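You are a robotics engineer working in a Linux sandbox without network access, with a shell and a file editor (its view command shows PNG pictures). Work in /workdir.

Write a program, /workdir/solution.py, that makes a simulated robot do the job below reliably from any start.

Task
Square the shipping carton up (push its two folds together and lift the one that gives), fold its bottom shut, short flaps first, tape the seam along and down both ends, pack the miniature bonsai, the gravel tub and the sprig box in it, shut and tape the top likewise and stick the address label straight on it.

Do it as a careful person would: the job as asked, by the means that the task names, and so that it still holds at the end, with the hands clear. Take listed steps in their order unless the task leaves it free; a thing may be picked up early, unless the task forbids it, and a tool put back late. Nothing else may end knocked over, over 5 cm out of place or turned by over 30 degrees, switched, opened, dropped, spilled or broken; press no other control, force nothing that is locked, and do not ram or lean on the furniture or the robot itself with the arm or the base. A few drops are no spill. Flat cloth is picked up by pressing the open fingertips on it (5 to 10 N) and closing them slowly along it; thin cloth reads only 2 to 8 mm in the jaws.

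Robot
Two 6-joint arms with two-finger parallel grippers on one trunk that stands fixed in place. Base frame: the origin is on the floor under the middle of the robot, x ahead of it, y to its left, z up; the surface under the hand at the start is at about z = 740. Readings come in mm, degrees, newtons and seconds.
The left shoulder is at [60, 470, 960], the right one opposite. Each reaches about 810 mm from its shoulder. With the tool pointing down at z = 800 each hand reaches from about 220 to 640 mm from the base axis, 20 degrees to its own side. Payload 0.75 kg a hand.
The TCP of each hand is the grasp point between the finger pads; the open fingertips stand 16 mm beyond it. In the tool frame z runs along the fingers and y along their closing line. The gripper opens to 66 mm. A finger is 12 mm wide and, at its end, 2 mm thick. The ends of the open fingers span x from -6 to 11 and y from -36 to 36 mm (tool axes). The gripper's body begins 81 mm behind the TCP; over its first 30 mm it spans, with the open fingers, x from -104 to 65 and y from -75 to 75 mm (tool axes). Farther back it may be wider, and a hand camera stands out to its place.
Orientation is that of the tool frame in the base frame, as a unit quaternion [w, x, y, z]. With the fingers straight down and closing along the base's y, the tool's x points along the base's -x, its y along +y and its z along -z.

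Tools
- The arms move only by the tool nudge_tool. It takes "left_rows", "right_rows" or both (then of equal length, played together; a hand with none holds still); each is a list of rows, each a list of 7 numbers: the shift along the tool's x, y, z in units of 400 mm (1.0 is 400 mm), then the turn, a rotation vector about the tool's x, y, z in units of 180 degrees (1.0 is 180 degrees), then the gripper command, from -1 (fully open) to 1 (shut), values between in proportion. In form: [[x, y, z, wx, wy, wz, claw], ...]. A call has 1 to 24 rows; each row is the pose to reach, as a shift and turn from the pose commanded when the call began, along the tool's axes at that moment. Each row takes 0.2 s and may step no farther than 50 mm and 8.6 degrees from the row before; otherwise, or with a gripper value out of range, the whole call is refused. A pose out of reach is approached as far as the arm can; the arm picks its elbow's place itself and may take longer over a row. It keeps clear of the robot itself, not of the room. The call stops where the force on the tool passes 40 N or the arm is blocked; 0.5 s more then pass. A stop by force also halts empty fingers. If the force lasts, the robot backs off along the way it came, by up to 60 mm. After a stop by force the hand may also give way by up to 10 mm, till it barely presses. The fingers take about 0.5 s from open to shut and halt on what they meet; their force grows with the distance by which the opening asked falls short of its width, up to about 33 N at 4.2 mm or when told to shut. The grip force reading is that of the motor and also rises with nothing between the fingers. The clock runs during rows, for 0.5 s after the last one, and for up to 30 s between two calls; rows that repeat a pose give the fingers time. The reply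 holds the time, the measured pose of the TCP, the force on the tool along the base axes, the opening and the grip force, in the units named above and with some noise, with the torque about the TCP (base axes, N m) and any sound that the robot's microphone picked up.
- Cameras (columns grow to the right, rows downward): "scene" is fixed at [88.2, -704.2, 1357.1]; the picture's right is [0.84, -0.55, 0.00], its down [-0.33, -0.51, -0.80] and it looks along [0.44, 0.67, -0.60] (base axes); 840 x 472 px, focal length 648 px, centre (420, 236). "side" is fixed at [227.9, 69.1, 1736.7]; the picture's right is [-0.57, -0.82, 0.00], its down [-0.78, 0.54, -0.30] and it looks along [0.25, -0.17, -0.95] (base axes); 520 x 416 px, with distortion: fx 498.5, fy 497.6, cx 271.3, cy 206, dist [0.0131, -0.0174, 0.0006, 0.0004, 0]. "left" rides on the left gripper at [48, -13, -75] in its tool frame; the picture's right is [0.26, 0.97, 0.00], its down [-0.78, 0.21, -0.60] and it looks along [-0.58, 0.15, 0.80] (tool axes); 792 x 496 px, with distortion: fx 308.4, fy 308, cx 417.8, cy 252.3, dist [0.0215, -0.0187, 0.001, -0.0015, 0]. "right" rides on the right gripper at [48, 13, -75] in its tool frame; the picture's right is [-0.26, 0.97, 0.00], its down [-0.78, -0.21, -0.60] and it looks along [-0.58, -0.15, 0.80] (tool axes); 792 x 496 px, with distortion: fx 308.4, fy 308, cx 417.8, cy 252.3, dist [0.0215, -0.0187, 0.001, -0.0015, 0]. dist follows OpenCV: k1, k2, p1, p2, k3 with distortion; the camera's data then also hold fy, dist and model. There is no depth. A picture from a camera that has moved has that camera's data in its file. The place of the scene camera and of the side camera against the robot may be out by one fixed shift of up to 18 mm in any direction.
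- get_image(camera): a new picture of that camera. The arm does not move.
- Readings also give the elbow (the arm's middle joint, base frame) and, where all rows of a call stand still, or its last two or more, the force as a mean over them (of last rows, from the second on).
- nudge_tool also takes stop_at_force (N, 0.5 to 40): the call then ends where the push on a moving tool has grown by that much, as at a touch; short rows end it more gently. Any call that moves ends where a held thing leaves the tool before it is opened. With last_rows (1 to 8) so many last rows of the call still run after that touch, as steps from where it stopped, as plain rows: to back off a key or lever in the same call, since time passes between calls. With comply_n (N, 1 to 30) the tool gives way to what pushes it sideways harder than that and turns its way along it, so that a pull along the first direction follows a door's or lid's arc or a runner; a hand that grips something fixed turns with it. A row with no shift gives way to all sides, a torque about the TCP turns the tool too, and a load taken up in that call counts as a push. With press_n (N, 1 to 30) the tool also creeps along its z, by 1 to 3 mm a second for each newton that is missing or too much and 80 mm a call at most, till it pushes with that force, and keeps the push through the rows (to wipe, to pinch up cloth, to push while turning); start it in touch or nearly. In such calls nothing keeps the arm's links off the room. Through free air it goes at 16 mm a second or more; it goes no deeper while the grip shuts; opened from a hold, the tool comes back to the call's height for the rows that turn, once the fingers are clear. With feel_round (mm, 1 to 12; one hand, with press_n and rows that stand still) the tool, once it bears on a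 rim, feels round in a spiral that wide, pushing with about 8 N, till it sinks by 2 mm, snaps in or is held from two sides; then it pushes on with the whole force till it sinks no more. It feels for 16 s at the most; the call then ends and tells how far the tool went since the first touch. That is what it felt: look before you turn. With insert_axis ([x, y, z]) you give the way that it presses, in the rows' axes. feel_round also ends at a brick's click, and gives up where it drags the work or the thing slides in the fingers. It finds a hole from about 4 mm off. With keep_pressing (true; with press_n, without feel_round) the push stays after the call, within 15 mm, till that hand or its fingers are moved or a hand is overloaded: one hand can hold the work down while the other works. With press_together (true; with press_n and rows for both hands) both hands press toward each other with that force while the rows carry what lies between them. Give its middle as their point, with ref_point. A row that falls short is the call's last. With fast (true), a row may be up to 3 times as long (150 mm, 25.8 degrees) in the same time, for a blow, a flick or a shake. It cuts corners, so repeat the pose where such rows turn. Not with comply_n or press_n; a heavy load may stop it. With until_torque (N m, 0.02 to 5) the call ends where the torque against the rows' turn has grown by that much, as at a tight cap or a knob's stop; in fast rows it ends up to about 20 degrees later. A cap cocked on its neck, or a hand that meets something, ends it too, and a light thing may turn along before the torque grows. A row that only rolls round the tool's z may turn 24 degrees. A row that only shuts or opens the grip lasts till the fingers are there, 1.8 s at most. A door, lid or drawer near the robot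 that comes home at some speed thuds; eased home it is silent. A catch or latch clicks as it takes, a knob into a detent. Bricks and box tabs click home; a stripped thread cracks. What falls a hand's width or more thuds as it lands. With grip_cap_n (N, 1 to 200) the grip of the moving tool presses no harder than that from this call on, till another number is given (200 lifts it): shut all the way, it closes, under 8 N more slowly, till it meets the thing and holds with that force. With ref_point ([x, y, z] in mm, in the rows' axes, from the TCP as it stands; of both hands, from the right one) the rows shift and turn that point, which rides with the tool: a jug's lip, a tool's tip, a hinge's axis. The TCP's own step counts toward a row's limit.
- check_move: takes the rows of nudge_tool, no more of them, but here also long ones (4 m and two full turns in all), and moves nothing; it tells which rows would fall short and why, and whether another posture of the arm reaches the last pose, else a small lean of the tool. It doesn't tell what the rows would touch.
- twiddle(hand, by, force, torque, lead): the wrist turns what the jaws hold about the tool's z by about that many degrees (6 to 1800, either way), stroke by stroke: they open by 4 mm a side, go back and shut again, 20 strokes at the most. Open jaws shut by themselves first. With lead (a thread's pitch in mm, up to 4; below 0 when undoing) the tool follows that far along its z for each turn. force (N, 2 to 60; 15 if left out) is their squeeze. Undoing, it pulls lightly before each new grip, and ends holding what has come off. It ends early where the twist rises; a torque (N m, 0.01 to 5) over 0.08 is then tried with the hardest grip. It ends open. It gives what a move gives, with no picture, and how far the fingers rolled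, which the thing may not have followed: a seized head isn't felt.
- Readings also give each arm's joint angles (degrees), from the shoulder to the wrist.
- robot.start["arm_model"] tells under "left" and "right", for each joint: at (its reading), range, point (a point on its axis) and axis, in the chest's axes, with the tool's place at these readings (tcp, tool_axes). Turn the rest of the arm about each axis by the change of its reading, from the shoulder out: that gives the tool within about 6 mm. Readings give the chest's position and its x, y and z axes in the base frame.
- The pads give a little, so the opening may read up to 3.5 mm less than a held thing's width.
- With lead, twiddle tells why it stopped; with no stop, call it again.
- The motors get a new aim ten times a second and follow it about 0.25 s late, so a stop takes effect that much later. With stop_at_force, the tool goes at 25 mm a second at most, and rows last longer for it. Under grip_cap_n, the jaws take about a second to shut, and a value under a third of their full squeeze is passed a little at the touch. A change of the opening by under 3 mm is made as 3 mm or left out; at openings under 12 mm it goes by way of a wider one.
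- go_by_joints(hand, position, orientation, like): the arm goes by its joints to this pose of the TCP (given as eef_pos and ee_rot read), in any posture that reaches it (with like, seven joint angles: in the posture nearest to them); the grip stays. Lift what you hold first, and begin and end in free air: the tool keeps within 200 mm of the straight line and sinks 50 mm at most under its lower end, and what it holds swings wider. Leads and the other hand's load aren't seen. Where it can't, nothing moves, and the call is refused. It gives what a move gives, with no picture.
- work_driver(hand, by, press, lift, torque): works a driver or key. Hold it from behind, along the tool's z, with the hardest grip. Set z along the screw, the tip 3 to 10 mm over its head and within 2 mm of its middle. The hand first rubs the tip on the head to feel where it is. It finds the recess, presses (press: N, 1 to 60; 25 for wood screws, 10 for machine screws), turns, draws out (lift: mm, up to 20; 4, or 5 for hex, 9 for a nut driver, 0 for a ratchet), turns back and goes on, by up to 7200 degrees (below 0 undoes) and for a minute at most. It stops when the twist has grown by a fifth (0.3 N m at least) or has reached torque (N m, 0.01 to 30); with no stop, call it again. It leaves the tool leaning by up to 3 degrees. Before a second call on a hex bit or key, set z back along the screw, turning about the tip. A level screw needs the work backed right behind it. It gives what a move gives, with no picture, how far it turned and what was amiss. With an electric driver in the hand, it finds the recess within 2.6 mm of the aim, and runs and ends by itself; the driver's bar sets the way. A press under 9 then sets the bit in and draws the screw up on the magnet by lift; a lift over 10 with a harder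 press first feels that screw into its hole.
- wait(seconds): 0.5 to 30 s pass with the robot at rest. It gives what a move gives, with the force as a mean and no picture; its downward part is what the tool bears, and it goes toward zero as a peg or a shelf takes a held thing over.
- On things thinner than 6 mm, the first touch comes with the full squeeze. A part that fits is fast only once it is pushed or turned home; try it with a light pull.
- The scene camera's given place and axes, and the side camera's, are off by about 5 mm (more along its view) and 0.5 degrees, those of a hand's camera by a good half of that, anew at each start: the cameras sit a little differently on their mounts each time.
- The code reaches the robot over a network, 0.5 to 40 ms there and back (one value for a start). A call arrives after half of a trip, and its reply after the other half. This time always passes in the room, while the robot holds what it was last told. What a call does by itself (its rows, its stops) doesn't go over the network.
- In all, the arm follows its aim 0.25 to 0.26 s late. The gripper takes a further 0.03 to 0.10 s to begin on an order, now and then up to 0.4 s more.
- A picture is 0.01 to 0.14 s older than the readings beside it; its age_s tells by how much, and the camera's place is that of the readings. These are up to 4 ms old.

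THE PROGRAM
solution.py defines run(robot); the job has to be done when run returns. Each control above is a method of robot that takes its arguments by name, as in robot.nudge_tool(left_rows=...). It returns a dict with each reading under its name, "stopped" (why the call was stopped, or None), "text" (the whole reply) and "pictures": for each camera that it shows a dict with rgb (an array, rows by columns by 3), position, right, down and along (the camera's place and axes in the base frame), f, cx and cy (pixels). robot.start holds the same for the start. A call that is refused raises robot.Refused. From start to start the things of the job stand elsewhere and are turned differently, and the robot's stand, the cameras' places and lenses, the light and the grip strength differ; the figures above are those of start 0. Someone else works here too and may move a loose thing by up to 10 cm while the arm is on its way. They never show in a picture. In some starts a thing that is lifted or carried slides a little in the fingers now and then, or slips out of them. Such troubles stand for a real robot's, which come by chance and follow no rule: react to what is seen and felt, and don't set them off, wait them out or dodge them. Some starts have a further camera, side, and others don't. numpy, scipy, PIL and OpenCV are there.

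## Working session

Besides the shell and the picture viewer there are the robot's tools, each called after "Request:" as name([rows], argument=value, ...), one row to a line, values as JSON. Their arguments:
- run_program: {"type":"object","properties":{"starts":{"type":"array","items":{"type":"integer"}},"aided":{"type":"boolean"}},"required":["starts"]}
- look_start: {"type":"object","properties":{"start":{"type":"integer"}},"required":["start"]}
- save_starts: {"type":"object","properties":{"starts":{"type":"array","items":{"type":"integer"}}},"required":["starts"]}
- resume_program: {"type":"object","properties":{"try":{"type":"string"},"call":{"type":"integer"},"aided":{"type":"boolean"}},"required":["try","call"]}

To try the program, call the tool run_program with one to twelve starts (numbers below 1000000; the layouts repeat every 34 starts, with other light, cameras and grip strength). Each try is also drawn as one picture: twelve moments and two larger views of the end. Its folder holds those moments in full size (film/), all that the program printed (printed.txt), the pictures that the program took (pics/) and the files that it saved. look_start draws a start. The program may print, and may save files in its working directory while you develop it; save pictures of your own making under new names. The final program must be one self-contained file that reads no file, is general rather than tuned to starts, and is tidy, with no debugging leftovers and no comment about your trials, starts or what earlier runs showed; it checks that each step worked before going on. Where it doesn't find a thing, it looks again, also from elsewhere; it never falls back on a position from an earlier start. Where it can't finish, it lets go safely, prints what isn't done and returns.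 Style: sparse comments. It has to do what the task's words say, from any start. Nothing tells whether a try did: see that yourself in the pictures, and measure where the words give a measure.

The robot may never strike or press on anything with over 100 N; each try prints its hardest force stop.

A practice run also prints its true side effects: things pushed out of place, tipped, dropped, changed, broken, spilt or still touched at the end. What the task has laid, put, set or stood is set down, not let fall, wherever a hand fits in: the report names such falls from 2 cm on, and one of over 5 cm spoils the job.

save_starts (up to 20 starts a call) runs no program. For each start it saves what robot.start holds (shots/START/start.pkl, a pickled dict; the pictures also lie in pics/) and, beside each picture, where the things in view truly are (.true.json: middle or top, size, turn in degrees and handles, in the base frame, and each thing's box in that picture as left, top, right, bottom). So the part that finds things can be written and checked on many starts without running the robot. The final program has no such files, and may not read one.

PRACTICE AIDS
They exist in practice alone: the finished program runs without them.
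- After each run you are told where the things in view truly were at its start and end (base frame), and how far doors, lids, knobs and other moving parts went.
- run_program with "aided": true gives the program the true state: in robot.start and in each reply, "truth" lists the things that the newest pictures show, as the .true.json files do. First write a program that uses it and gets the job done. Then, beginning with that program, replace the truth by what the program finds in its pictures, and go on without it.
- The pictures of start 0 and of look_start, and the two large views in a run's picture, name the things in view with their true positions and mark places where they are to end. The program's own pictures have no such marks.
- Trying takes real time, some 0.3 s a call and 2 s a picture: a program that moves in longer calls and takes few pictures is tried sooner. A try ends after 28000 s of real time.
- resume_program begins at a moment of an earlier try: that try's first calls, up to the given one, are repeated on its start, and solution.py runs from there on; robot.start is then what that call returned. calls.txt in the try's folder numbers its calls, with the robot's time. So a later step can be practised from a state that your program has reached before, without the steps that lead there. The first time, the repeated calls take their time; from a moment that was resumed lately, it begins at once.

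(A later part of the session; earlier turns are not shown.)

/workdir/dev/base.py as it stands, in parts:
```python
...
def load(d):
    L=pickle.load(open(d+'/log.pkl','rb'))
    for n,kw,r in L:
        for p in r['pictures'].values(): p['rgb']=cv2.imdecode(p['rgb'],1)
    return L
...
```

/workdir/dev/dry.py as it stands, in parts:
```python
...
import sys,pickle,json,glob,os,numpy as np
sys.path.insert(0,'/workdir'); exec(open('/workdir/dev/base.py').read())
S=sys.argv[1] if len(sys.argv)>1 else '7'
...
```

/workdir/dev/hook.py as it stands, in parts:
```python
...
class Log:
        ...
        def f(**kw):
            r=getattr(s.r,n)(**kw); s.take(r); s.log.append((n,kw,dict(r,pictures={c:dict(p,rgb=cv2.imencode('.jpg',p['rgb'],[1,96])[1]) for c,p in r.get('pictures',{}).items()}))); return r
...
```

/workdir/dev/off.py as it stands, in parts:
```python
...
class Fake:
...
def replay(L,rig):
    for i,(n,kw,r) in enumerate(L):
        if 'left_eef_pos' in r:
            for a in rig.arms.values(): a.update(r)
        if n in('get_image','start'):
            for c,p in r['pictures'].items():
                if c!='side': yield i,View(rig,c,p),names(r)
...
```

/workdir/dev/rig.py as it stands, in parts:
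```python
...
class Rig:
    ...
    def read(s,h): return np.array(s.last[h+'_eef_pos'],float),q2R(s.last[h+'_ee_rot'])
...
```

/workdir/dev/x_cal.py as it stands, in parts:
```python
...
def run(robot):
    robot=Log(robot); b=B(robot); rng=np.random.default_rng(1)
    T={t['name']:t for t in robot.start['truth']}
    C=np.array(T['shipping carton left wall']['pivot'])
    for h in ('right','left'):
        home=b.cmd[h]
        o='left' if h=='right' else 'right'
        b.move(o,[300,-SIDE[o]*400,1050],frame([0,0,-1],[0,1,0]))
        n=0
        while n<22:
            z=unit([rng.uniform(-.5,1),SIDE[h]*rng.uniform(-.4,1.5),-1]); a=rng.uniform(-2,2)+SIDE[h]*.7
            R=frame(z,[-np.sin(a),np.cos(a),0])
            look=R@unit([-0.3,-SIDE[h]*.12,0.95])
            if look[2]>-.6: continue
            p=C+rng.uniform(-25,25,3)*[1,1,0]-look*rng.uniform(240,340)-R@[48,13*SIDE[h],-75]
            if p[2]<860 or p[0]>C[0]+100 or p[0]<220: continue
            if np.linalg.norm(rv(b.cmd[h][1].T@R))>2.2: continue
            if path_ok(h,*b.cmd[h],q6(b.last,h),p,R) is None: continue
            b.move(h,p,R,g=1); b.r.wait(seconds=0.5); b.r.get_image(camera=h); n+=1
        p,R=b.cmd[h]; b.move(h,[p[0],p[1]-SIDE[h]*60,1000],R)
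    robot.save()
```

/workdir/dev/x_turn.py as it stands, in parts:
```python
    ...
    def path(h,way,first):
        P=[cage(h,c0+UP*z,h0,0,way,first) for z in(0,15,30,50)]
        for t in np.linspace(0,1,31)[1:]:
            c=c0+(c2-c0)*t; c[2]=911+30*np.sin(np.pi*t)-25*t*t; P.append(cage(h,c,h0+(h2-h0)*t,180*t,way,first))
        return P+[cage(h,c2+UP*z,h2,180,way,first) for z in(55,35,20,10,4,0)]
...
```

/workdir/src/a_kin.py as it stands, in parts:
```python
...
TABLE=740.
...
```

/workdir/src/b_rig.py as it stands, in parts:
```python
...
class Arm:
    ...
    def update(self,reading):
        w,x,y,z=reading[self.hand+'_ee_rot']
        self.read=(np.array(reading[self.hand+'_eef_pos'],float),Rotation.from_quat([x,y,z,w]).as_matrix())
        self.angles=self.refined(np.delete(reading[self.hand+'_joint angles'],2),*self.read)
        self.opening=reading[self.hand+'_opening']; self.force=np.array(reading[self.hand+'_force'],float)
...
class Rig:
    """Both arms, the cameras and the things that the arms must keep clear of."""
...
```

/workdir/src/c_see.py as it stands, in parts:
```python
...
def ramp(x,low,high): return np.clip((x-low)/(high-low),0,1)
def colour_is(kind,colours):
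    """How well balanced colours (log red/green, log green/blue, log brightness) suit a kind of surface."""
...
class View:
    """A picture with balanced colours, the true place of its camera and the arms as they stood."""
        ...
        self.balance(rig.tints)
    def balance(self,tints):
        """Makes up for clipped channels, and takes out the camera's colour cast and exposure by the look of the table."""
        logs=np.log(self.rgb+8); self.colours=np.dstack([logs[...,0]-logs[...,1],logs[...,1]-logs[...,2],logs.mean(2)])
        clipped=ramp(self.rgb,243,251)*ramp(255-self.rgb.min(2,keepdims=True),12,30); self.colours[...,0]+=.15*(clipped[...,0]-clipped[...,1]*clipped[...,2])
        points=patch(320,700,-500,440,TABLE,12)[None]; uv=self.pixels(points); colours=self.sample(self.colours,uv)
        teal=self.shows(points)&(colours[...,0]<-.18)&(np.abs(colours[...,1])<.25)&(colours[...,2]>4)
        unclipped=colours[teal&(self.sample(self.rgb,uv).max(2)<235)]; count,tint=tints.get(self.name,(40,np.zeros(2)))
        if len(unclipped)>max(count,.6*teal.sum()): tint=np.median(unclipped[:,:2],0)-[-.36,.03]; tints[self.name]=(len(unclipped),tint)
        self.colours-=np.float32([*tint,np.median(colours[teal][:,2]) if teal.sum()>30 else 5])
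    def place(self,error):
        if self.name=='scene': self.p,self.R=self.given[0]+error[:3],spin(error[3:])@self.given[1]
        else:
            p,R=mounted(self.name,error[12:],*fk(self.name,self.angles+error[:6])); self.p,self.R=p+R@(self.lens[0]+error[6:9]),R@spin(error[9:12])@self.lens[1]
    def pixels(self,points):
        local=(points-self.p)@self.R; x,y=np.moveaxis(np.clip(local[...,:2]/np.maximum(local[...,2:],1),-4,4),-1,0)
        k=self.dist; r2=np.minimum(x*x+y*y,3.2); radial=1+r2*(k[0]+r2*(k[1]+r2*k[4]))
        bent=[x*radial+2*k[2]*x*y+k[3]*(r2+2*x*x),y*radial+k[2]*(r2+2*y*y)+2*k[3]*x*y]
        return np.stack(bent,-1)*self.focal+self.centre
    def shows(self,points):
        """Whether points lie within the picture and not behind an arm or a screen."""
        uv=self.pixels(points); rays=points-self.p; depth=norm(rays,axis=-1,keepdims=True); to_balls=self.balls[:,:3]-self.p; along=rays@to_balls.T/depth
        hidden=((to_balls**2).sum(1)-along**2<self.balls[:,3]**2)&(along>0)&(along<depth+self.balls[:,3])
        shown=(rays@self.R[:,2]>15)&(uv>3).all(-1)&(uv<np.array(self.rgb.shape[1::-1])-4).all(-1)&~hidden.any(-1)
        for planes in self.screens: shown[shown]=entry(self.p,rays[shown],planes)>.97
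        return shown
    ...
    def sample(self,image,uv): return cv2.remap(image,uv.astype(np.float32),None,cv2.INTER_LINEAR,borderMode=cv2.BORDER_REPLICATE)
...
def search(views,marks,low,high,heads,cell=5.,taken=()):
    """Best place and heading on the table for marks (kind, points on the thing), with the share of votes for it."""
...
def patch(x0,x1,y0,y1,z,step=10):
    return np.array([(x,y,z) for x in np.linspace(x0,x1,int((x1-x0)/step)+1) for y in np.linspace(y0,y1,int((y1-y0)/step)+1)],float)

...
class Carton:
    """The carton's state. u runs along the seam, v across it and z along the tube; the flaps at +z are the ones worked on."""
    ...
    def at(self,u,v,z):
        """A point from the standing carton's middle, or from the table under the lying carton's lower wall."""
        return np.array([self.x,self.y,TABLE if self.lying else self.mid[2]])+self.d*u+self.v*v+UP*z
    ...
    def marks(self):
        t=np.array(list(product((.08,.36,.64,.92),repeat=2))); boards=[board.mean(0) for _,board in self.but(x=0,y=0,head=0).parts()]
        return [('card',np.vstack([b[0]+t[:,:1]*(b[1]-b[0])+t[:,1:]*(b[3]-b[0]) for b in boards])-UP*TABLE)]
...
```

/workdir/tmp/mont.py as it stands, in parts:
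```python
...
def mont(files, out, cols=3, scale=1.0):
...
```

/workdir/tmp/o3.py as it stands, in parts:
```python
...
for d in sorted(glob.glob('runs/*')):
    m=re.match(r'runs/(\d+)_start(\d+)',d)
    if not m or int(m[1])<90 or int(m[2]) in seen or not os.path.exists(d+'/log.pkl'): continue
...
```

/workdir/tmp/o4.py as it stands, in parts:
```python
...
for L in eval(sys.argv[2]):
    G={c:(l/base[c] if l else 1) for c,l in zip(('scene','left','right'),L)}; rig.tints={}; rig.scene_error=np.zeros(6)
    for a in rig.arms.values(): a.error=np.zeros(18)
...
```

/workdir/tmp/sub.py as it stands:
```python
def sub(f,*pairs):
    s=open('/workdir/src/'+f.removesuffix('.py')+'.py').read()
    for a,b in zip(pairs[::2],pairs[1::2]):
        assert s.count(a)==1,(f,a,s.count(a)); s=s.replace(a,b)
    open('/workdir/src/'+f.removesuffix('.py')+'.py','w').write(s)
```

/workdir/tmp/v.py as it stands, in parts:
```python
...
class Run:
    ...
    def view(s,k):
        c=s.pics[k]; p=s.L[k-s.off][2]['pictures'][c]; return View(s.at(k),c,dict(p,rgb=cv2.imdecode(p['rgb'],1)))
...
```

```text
truly, at the end (base frame, mm): shipping carton middle [443.0, -117.0, 797.0], turned -48.0 degrees; miniature bonsai middle [396.0, -175.0, 786.0], turned -3.0 degrees; shipping carton inside top [387.0, -168.0, 748.0], turned -48.0 degrees; gravel tub middle [442.0, -225.0, 778.0], turned 32.0 degrees; sprig box middle [343.0, -123.0, 765.0], turned 130.0 degrees; address label middle [371.0, -183.0, 855.0], turned -138.0 degrees; shipping carton right top flap middle [437.0, -224.0, 849.0], turned to 89.9 degrees (shut 90.0, open 0.0); shipping carton back top flap middle [359.0, -196.0, 853.0], turned to 90.3 degrees (shut 90.0, open 0.0); shipping carton back wall middle [331.0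, -221.0, 797.0], turned to 90.6 degrees (shut 90.0, open 0.0); shipping carton right wall middle [463.0, -252.0, 797.0], turned to 89.4 degrees (shut 90.0, open 0.0); shipping carton front top flap middle [415.0, -142.0, 853.0], turned to 90.2 degrees (shut 90.0, open 0.0); shipping carton left top flap middle [338.0, -114.0, 849.0], turned to 90.0 degrees (shut 90.0, open 0.0); shipping carton back bottom flap middle [359.0, -196.0, 742.0], turned to 90.0 degrees (shut 90.0, open 0.0); red tape gun middle [579.0, -554.0, 769.0], turned 19.0 degrees; shipping carton left wall middle [312.0, -86.0, 797.0], turned to 89.4 degrees (shut 90.0, open 0.0); shipping carton front bottom flap middle [415.0, -142.0, 742.0], turned to 90.0 degrees (shut 90.0, open 0.0)
truly, parts that move: shipping carton left bottom flap turns from 90 (shut) to 0 (open) degrees: 0 at the start, 0 to 141.4 on the way, 89.7 at the end; shipping carton front bottom flap turns from 90 (shut) to 0 (open) degrees: 0 at the start, -3.3 to 90 on the way, 90 at the end; shipping carton back bottom flap turns from 90 (shut) to 0 (open) degrees: 0 at the start, -4.4 to 90.3 on the way, 90 at the end; shipping carton left wall turns from 90 (shut) to 0 (open) degrees: 2 at the start, 2 to 133 on the way, 89.4 at the end; shipping carton right bottom flap turns from 90 (shut) to 0 (open) degrees: -0 at the start, -3.6 to 140.9 on the way, 89.7 at the end; shipping carton back wall turns from 90 (shut) to 0 (open) degrees: 178 at the start, 47 to 178 on the way, 90.6 at the end; shipping carton right wall turns from 90 (shut) to 0 (open) degrees: 2 at the start, 2 to 133 on the way, 89.4 at the end; shipping carton left top flap turns from 90 (shut) to 0 (open) degrees: 0 at the start, 0 to 141.3 on the way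, 90 at the end

start 221: the program ran to its end; ended at 1206 s after 1051 calls; force stops 0; side effects: none; picture: runs/127_start221/film.png
truly, at the start (base frame, mm): shipping carton middle [447.0, -139.0, 742.0], turned -84.0 degrees; miniature bonsai middle [419.0, 225.0, 783.0], turned -153.0 degrees; shipping carton inside top [398.0, -144.0, 818.0], turned -84.0 degrees; gravel tub middle [459.0, 75.0, 771.0], turned 81.0 degrees; sprig box middle [343.0, 60.0, 757.0], turned -38.0 degrees; address label middle [575.0, 217.0, 815.0], turned -86.0 degrees; shipping carton left bottom flap middle [354.0, -113.0, 748.0], turned to 0.0 degrees (shut 90.0, open 0.0); shipping carton front bottom flap middle [354.0, -148.0, 742.0], turned to 0.0 degrees (shut 90.0, open 0.0); shipping carton left wall middle [444.0, -104.0, 748.0], turned to 2.0 degrees (shut 90.0, open 0.0); shipping carton back bottom flap middle [369.0, -297.0, 751.0], turned to 0.0 degrees (shut 90.0, open 0.0); shipping carton right bottom flap middle [376.0, -332.0, 744.0], turned to -0.0 degrees (shut 90.0, open 0.0); shipping carton back wall middle [462.0, -288.0, 751.0], turned to 178.0 degrees (shut 90.0, open 0.0); label feeder middle [601.0, 219.0, 777.0], turned -86.0 degrees; shipping carton left top flap middle [533.0, -95.0, 748.0], turned to 0.0 degrees (shut 90.0, open 0.0); shipping carton right wall middle [465.0, -323.0, 744.0], turned to 2.0 degrees (shut 90.0, open 0.0); shipping carton front top flap middle [540.0, -129.0, 742.0], turned to 0.0 degrees (shut 90.0, open 0.0)
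truly, at the end (base frame, mm): shipping carton middle [431.0, -126.0, 797.0], turned -50.0 degrees; miniature bonsai middle [386.0, -185.0, 788.0], turned 14.0 degrees; shipping carton inside top [373.0, -176.0, 748.0], turned -50.0 degrees; gravel tub middle [426.0, -235.0, 778.0], turned -176.0 degrees; sprig box middle [332.0, -129.0, 765.0], turned -52.0 degrees; address label middle [356.0, -188.0, 855.0], turned -140.0 degrees; shipping carton right top flap middle [421.0, -232.0, 849.0], turned to 90.0 degrees (shut 90.0, open 0.0); shipping carton back top flap middle [344.0, -202.0, 853.0], turned to 90.3 degrees (shut 90.0, open 0.0); shipping carton back wall middle [315.0, -226.0, 797.0], turned to 90.5 degrees (shut 90.0, open 0.0); shipping carton right wall middle [446.0, -261.0, 797.0], turned to 89.5 degrees (shut 90.0, open 0.0); shipping carton front top flap middle [402.0, -151.0, 853.0], turned to 90.2 degrees (shut 90.0, open 0.0); red tape gun middle [480.0, -541.0, 769.0], turned -9.0 degrees; shipping carton left top flap middle [325.0, -120.0, 849.0], turned to 90.0 degrees (shut 90.0, open 0.0); shipping carton back bottom flap middle [344.0, -202.0, 742.0], turned to 90.0 degrees (shut 90.0, open 0.0); shipping carton front bottom flap middle [402.0, -151.0, 742.0], turned to 90.0 degrees (shut 90.0, open 0.0); shipping carton left wall middle [300.0, -91.0, 797.0], turned to 89.5 degrees (shut 90.0, open 0.0)
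truly, parts that move: shipping carton left bottom flap turns from 90 (shut) to 0 (open) degrees: 0 at the start, 0 to 141 on the way, 89.7 at the end; shipping carton front bottom flap turns from 90 (shut) to 0 (open) degrees: 0 at the start, -4.3 to 90.3 on the way, 90 at the end; shipping carton left wall turns from 90 (shut) to 0 (open) degrees: 2 at the start, 2 to 135 on the way, 89.5 at the end; shipping carton back bottom flap turns from 90 (shut) to 0 (open) degrees: 0 at the start, -5.5 to 90.3 on the way, 90 at the end; shipping carton right bottom flap turns from 90 (shut) to 0 (open) degrees: -0 at the start, -1.7 to 141.3 on the way, 89.7 at the end; shipping carton back wall turns from 90 (shut) to 0 (open) degrees: 178 at the start, 45 to 178 on the way, 90.5 at the end; shipping carton left top flap turns from 90 (shut) to 0 (open) degrees: 0 at the start, 0 to 141 on the way, 90 at the end; shipping carton right wall turns from 90 (shut) to 0 (open) degrees: 2 at the start, 2 to 135 on the way, 89.5 at the end

start 222: the program ran to its end; ended at 1258 s after 1072 calls; force stops 0; side effects: none; picture: runs/127_start222/film.png
truly, at the start (base frame, mm): shipping carton middle [408.0, -123.0, 742.0], turned -68.0 degrees; miniature bonsai middle [354.0, 69.0, 783.0], turned -130.0 degrees; shipping carton inside top [362.0, -141.0, 818.0], turned -68.0 degrees; gravel tub middle [439.0, 98.0, 771.0], turned 11.0 degrees; sprig box middle [338.0, 218.0, 757.0], turned -15.0 degrees; address label middle [605.0, 147.0, 815.0], turned -89.0 degrees; shipping carton left bottom flap middle [312.0, -124.0, 748.0], turned to 0.0 degrees (shut 90.0, open 0.0); shipping carton front bottom flap middle [321.0, -158.0, 742.0],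 turned to 0.0 degrees (shut 90.0, open 0.0); shipping carton left wall middle [395.0, -90.0, 748.0], turned to 2.0 degrees (shut 90.0, open 0.0); shipping carton left top flap middle [479.0, -57.0, 748.0], turned to 0.0 degrees (shut 90.0, open 0.0); shipping carton back bottom flap middle [376.0, -297.0, 751.0], turned to 0.0 degrees (shut 90.0, open 0.0); shipping carton back wall middle [463.0, -262.0, 751.0], turned to 178.0 degrees (shut 90.0, open 0.0); shipping carton front top flap middle [495.0, -88.0, 742.0], turned to 0.0 degrees (shut 90.0, open 0.0); shipping carton right bottom flap middle [393.0, -328.0, 744.0], turned to -0.0 degrees (shut 90.0, open 0.0); shipping carton right wall middle [477.0, -295.0, 744.0], turned to 2.0 degrees (shut 90.0, open 0.0); label feeder middle [631.0, 147.0, 777.0], turned -89.0 degrees
truly, at the end (base frame, mm): miniature bonsai middle [384.0, -179.0, 788.0], turned 47.0 degrees; gravel tub middle [429.0, -227.0, 778.0], turned -175.0 degrees; sprig box middle [330.0, -124.0, 765.0], turned -51.0 degrees; address label middle [357.0, -181.0, 855.0], turned -138.0 degrees; shipping carton right top flap middle [423.0, -225.0, 849.0], turned to 90.0 degrees (shut 90.0, open 0.0); shipping carton back top flap middle [345.0, -196.0, 853.0], turned to 90.3 degrees (shut 90.0, open 0.0); shipping carton back wall middle [317.0, -222.0, 797.0], turned to 90.5 degrees (shut 90.0, open 0.0); shipping carton right wall middle [448.0, -253.0, 797.0], turned to 89.5 degrees (shut 90.0, open 0.0); shipping carton front top flap middle [402.0, -144.0, 853.0], turned to 90.2 degrees (shut 90.0, open 0.0); red tape gun middle [507.0, -482.0, 769.0], turned 12.0 degrees; shipping carton left top flap middle [324.0, -115.0, 849.0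], turned to 90.0 degrees (shut 90.0, open 0.0); shipping carton back bottom flap middle [345.0, -196.0, 742.0], turned to 90.0 degrees (shut 90.0, open 0.0); shipping carton front bottom flap middle [402.0, -144.0, 742.0], turned to 90.0 degrees (shut 90.0, open 0.0); shipping carton left wall middle [298.0, -87.0, 797.0], turned to 89.5 degrees (shut 90.0, open 0.0); shipping carton left bottom flap middle [324.0, -115.0, 745.0], turned to 89.7 degrees (shut 90.0, open 0.0)
truly, parts that move: shipping carton left bottom flap turns from 90 (shut) to 0 (open) degrees: 0 at the start, 0 to 141.3 on the way, 89.7 at the end; shipping carton front bottom flap turns from 90 (shut) to 0 (open) degrees: 0 at the start, -3.5 to 90.3 on the way, 90 at the end; shipping carton left wall turns from 90 (shut) to 0 (open) degrees: 2 at the start, 2 to 135 on the way, 89.5 at the end; shipping carton left top flap turns from 90 (shut) to 0 (open) degrees: 0 at the start, 0 to 141.1 on the way, 90 at the end; shipping carton back bottom flap turns from 90 (shut) to 0 (open) degrees: 0 at the start, -6 to 90.3 on the way, 90 at the end; shipping carton back wall turns from 90 (shut) to 0 (open) degrees: 178 at the start, 45 to 178 on the way, 90.5 at the end; shipping carton front top flap turns from 90 (shut) to 0 (open) degrees: 0 at the start, -44.5 to 90.3 on the way, 90.2 at the end; shipping carton right bottom flap turns from 90 (shut) to 0 (open) degrees: -0 at the start, -0.1 to 141.2 on the way, 89.7 at the end

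start 223: the program ran to its end; ended at 1350 s after 1106 calls; force stops 0; side effects: none; picture: runs/127_start223/film.png
truly, at the start (base frame, mm): shipping carton middle [380.0, -149.0, 742.0], turned -91.0 degrees; miniature bonsai middle [410.0, 76.0, 783.0], turned 73.0 degrees; shipping carton inside top [330.0, -148.0, 818.0], turned -91.0 degrees; gravel tub middle [343.0, 211.0, 771.0], turned -37.0 degrees; sprig box middle [312.0, 47.0, 757.0], turned -175.0 degrees; address label middle [599.0, 128.0, 815.0], turned -83.0 degrees; label feeder middle [625.0, 131.0, 777.0], turned -83.0 degrees; shipping carton left bottom flap middle [290.0, -113.0, 748.0], turned to 0.0 degrees (shut 90.0, open 0.0); shipping carton front bottom flap middle [286.0, -148.0, 742.0], turned to 0.0 degrees (shut 90.0, open 0.0); shipping carton left wall middle [380.0, -113.0, 748.0], turned to 2.0 degrees (shut 90.0, open 0.0); shipping carton back bottom flap middle [284.0, -297.0, 751.0], turned to 0.0 degrees (shut 90.0, open 0.0); shipping carton left top flap middle [470.0, -114.0, 748.0], turned to 0.0 degrees (shut 90.0, open 0.0); shipping carton back wall middle [378.0, -298.0, 751.0], turned to 178.0 degrees (shut 90.0, open 0.0); shipping carton right bottom flap middle [288.0, -333.0, 744.0], turned to -0.0 degrees (shut 90.0, open 0.0); shipping carton right wall middle [378.0, -334.0, 744.0], turned to 2.0 degrees (shut 90.0, open 0.0); shipping carton front top flap middle [473.0, -149.0, 742.0], turned to 0.0 degrees (shut 90.0, open 0.0)
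truly, at the end (base frame, mm): shipping carton middle [433.0, -115.0, 797.0], turned -48.0 degrees; miniature bonsai middle [386.0, -173.0, 788.0], turned -101.0 degrees; shipping carton inside top [376.0, -166.0, 748.0], turned -48.0 degrees; gravel tub middle [432.0, -224.0, 778.0], turned 133.0 degrees; sprig box middle [334.0, -121.0, 765.0], turned 129.0 degrees; address label middle [360.0, -178.0, 855.0], turned -138.0 degrees; shipping carton right top flap middle [426.0, -222.0, 849.0], turned to 90.0 degrees (shut 90.0, open 0.0); shipping carton back top flap middle [349.0, -193.0, 853.0], turned to 90.3 degrees (shut 90.0, open 0.0); red tape gun middle [444.0, -495.0, 769.0], turned 7.0 degrees; shipping carton back wall middle [320.0, -219.0, 797.0], turned to 90.6 degrees (shut 90.0, open 0.0); shipping carton right wall middle [452.0, -250.0, 797.0], turned to 89.5 degrees (shut 90.0, open 0.0); shipping carton front top flap middle [405.0, -140.0, 853.0], turned to 90.2 degrees (shut 90.0, open 0.0); shipping carton left top flap middle [328.0, -112.0, 849.0], turned to 90.0 degrees (shut 90.0, open 0.0); shipping carton back bottom flap middle [349.0, -193.0, 742.0], turned to 90.0 degrees (shut 90.0, open 0.0); shipping carton front bottom flap middle [405.0, -140.0, 742.0], turned to 90.0 degrees (shut 90.0, open 0.0); shipping carton left wall middle [302.0, -84.0, 797.0], turned to 89.4 degrees (shut 90.0, open 0.0)
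truly, parts that move: shipping carton left bottom flap turns from 90 (shut) to 0 (open) degrees: 0 at the start, 0 to 141 on the way, 89.7 at the end; shipping carton front bottom flap turns from 90 (shut) to 0 (open) degrees: 0 at the start, -4.1 to 90.3 on the way, 90 at the end; shipping carton left wall turns from 90 (shut) to 0 (open) degrees: 2 at the start, 2 to 135 on the way, 89.4 at the end; shipping carton back bottom flap turns from 90 (shut) to 0 (open) degrees: 0 at the start, -4.7 to 90.3 on the way, 90 at the end; shipping carton left top flap turns from 90 (shut) to 0 (open) degrees: 0 at the start, -5.4 to 141 on the way, 90 at the end; shipping carton back wall turns from 90 (shut) to 0 (open) degrees: 178 at the start, 45 to 178 on the way, 90.6 at the end; shipping carton right bottom flap turns from 90 (shut) to 0 (open) degrees: -0 at the start, -2.4 to 141 on the way, 89.7 at the end; shipping carton right wall turns from 90 (shut) to 0 (open) degrees: 2 at the start, 2 to 135 on the way, 89.5 at the end
```

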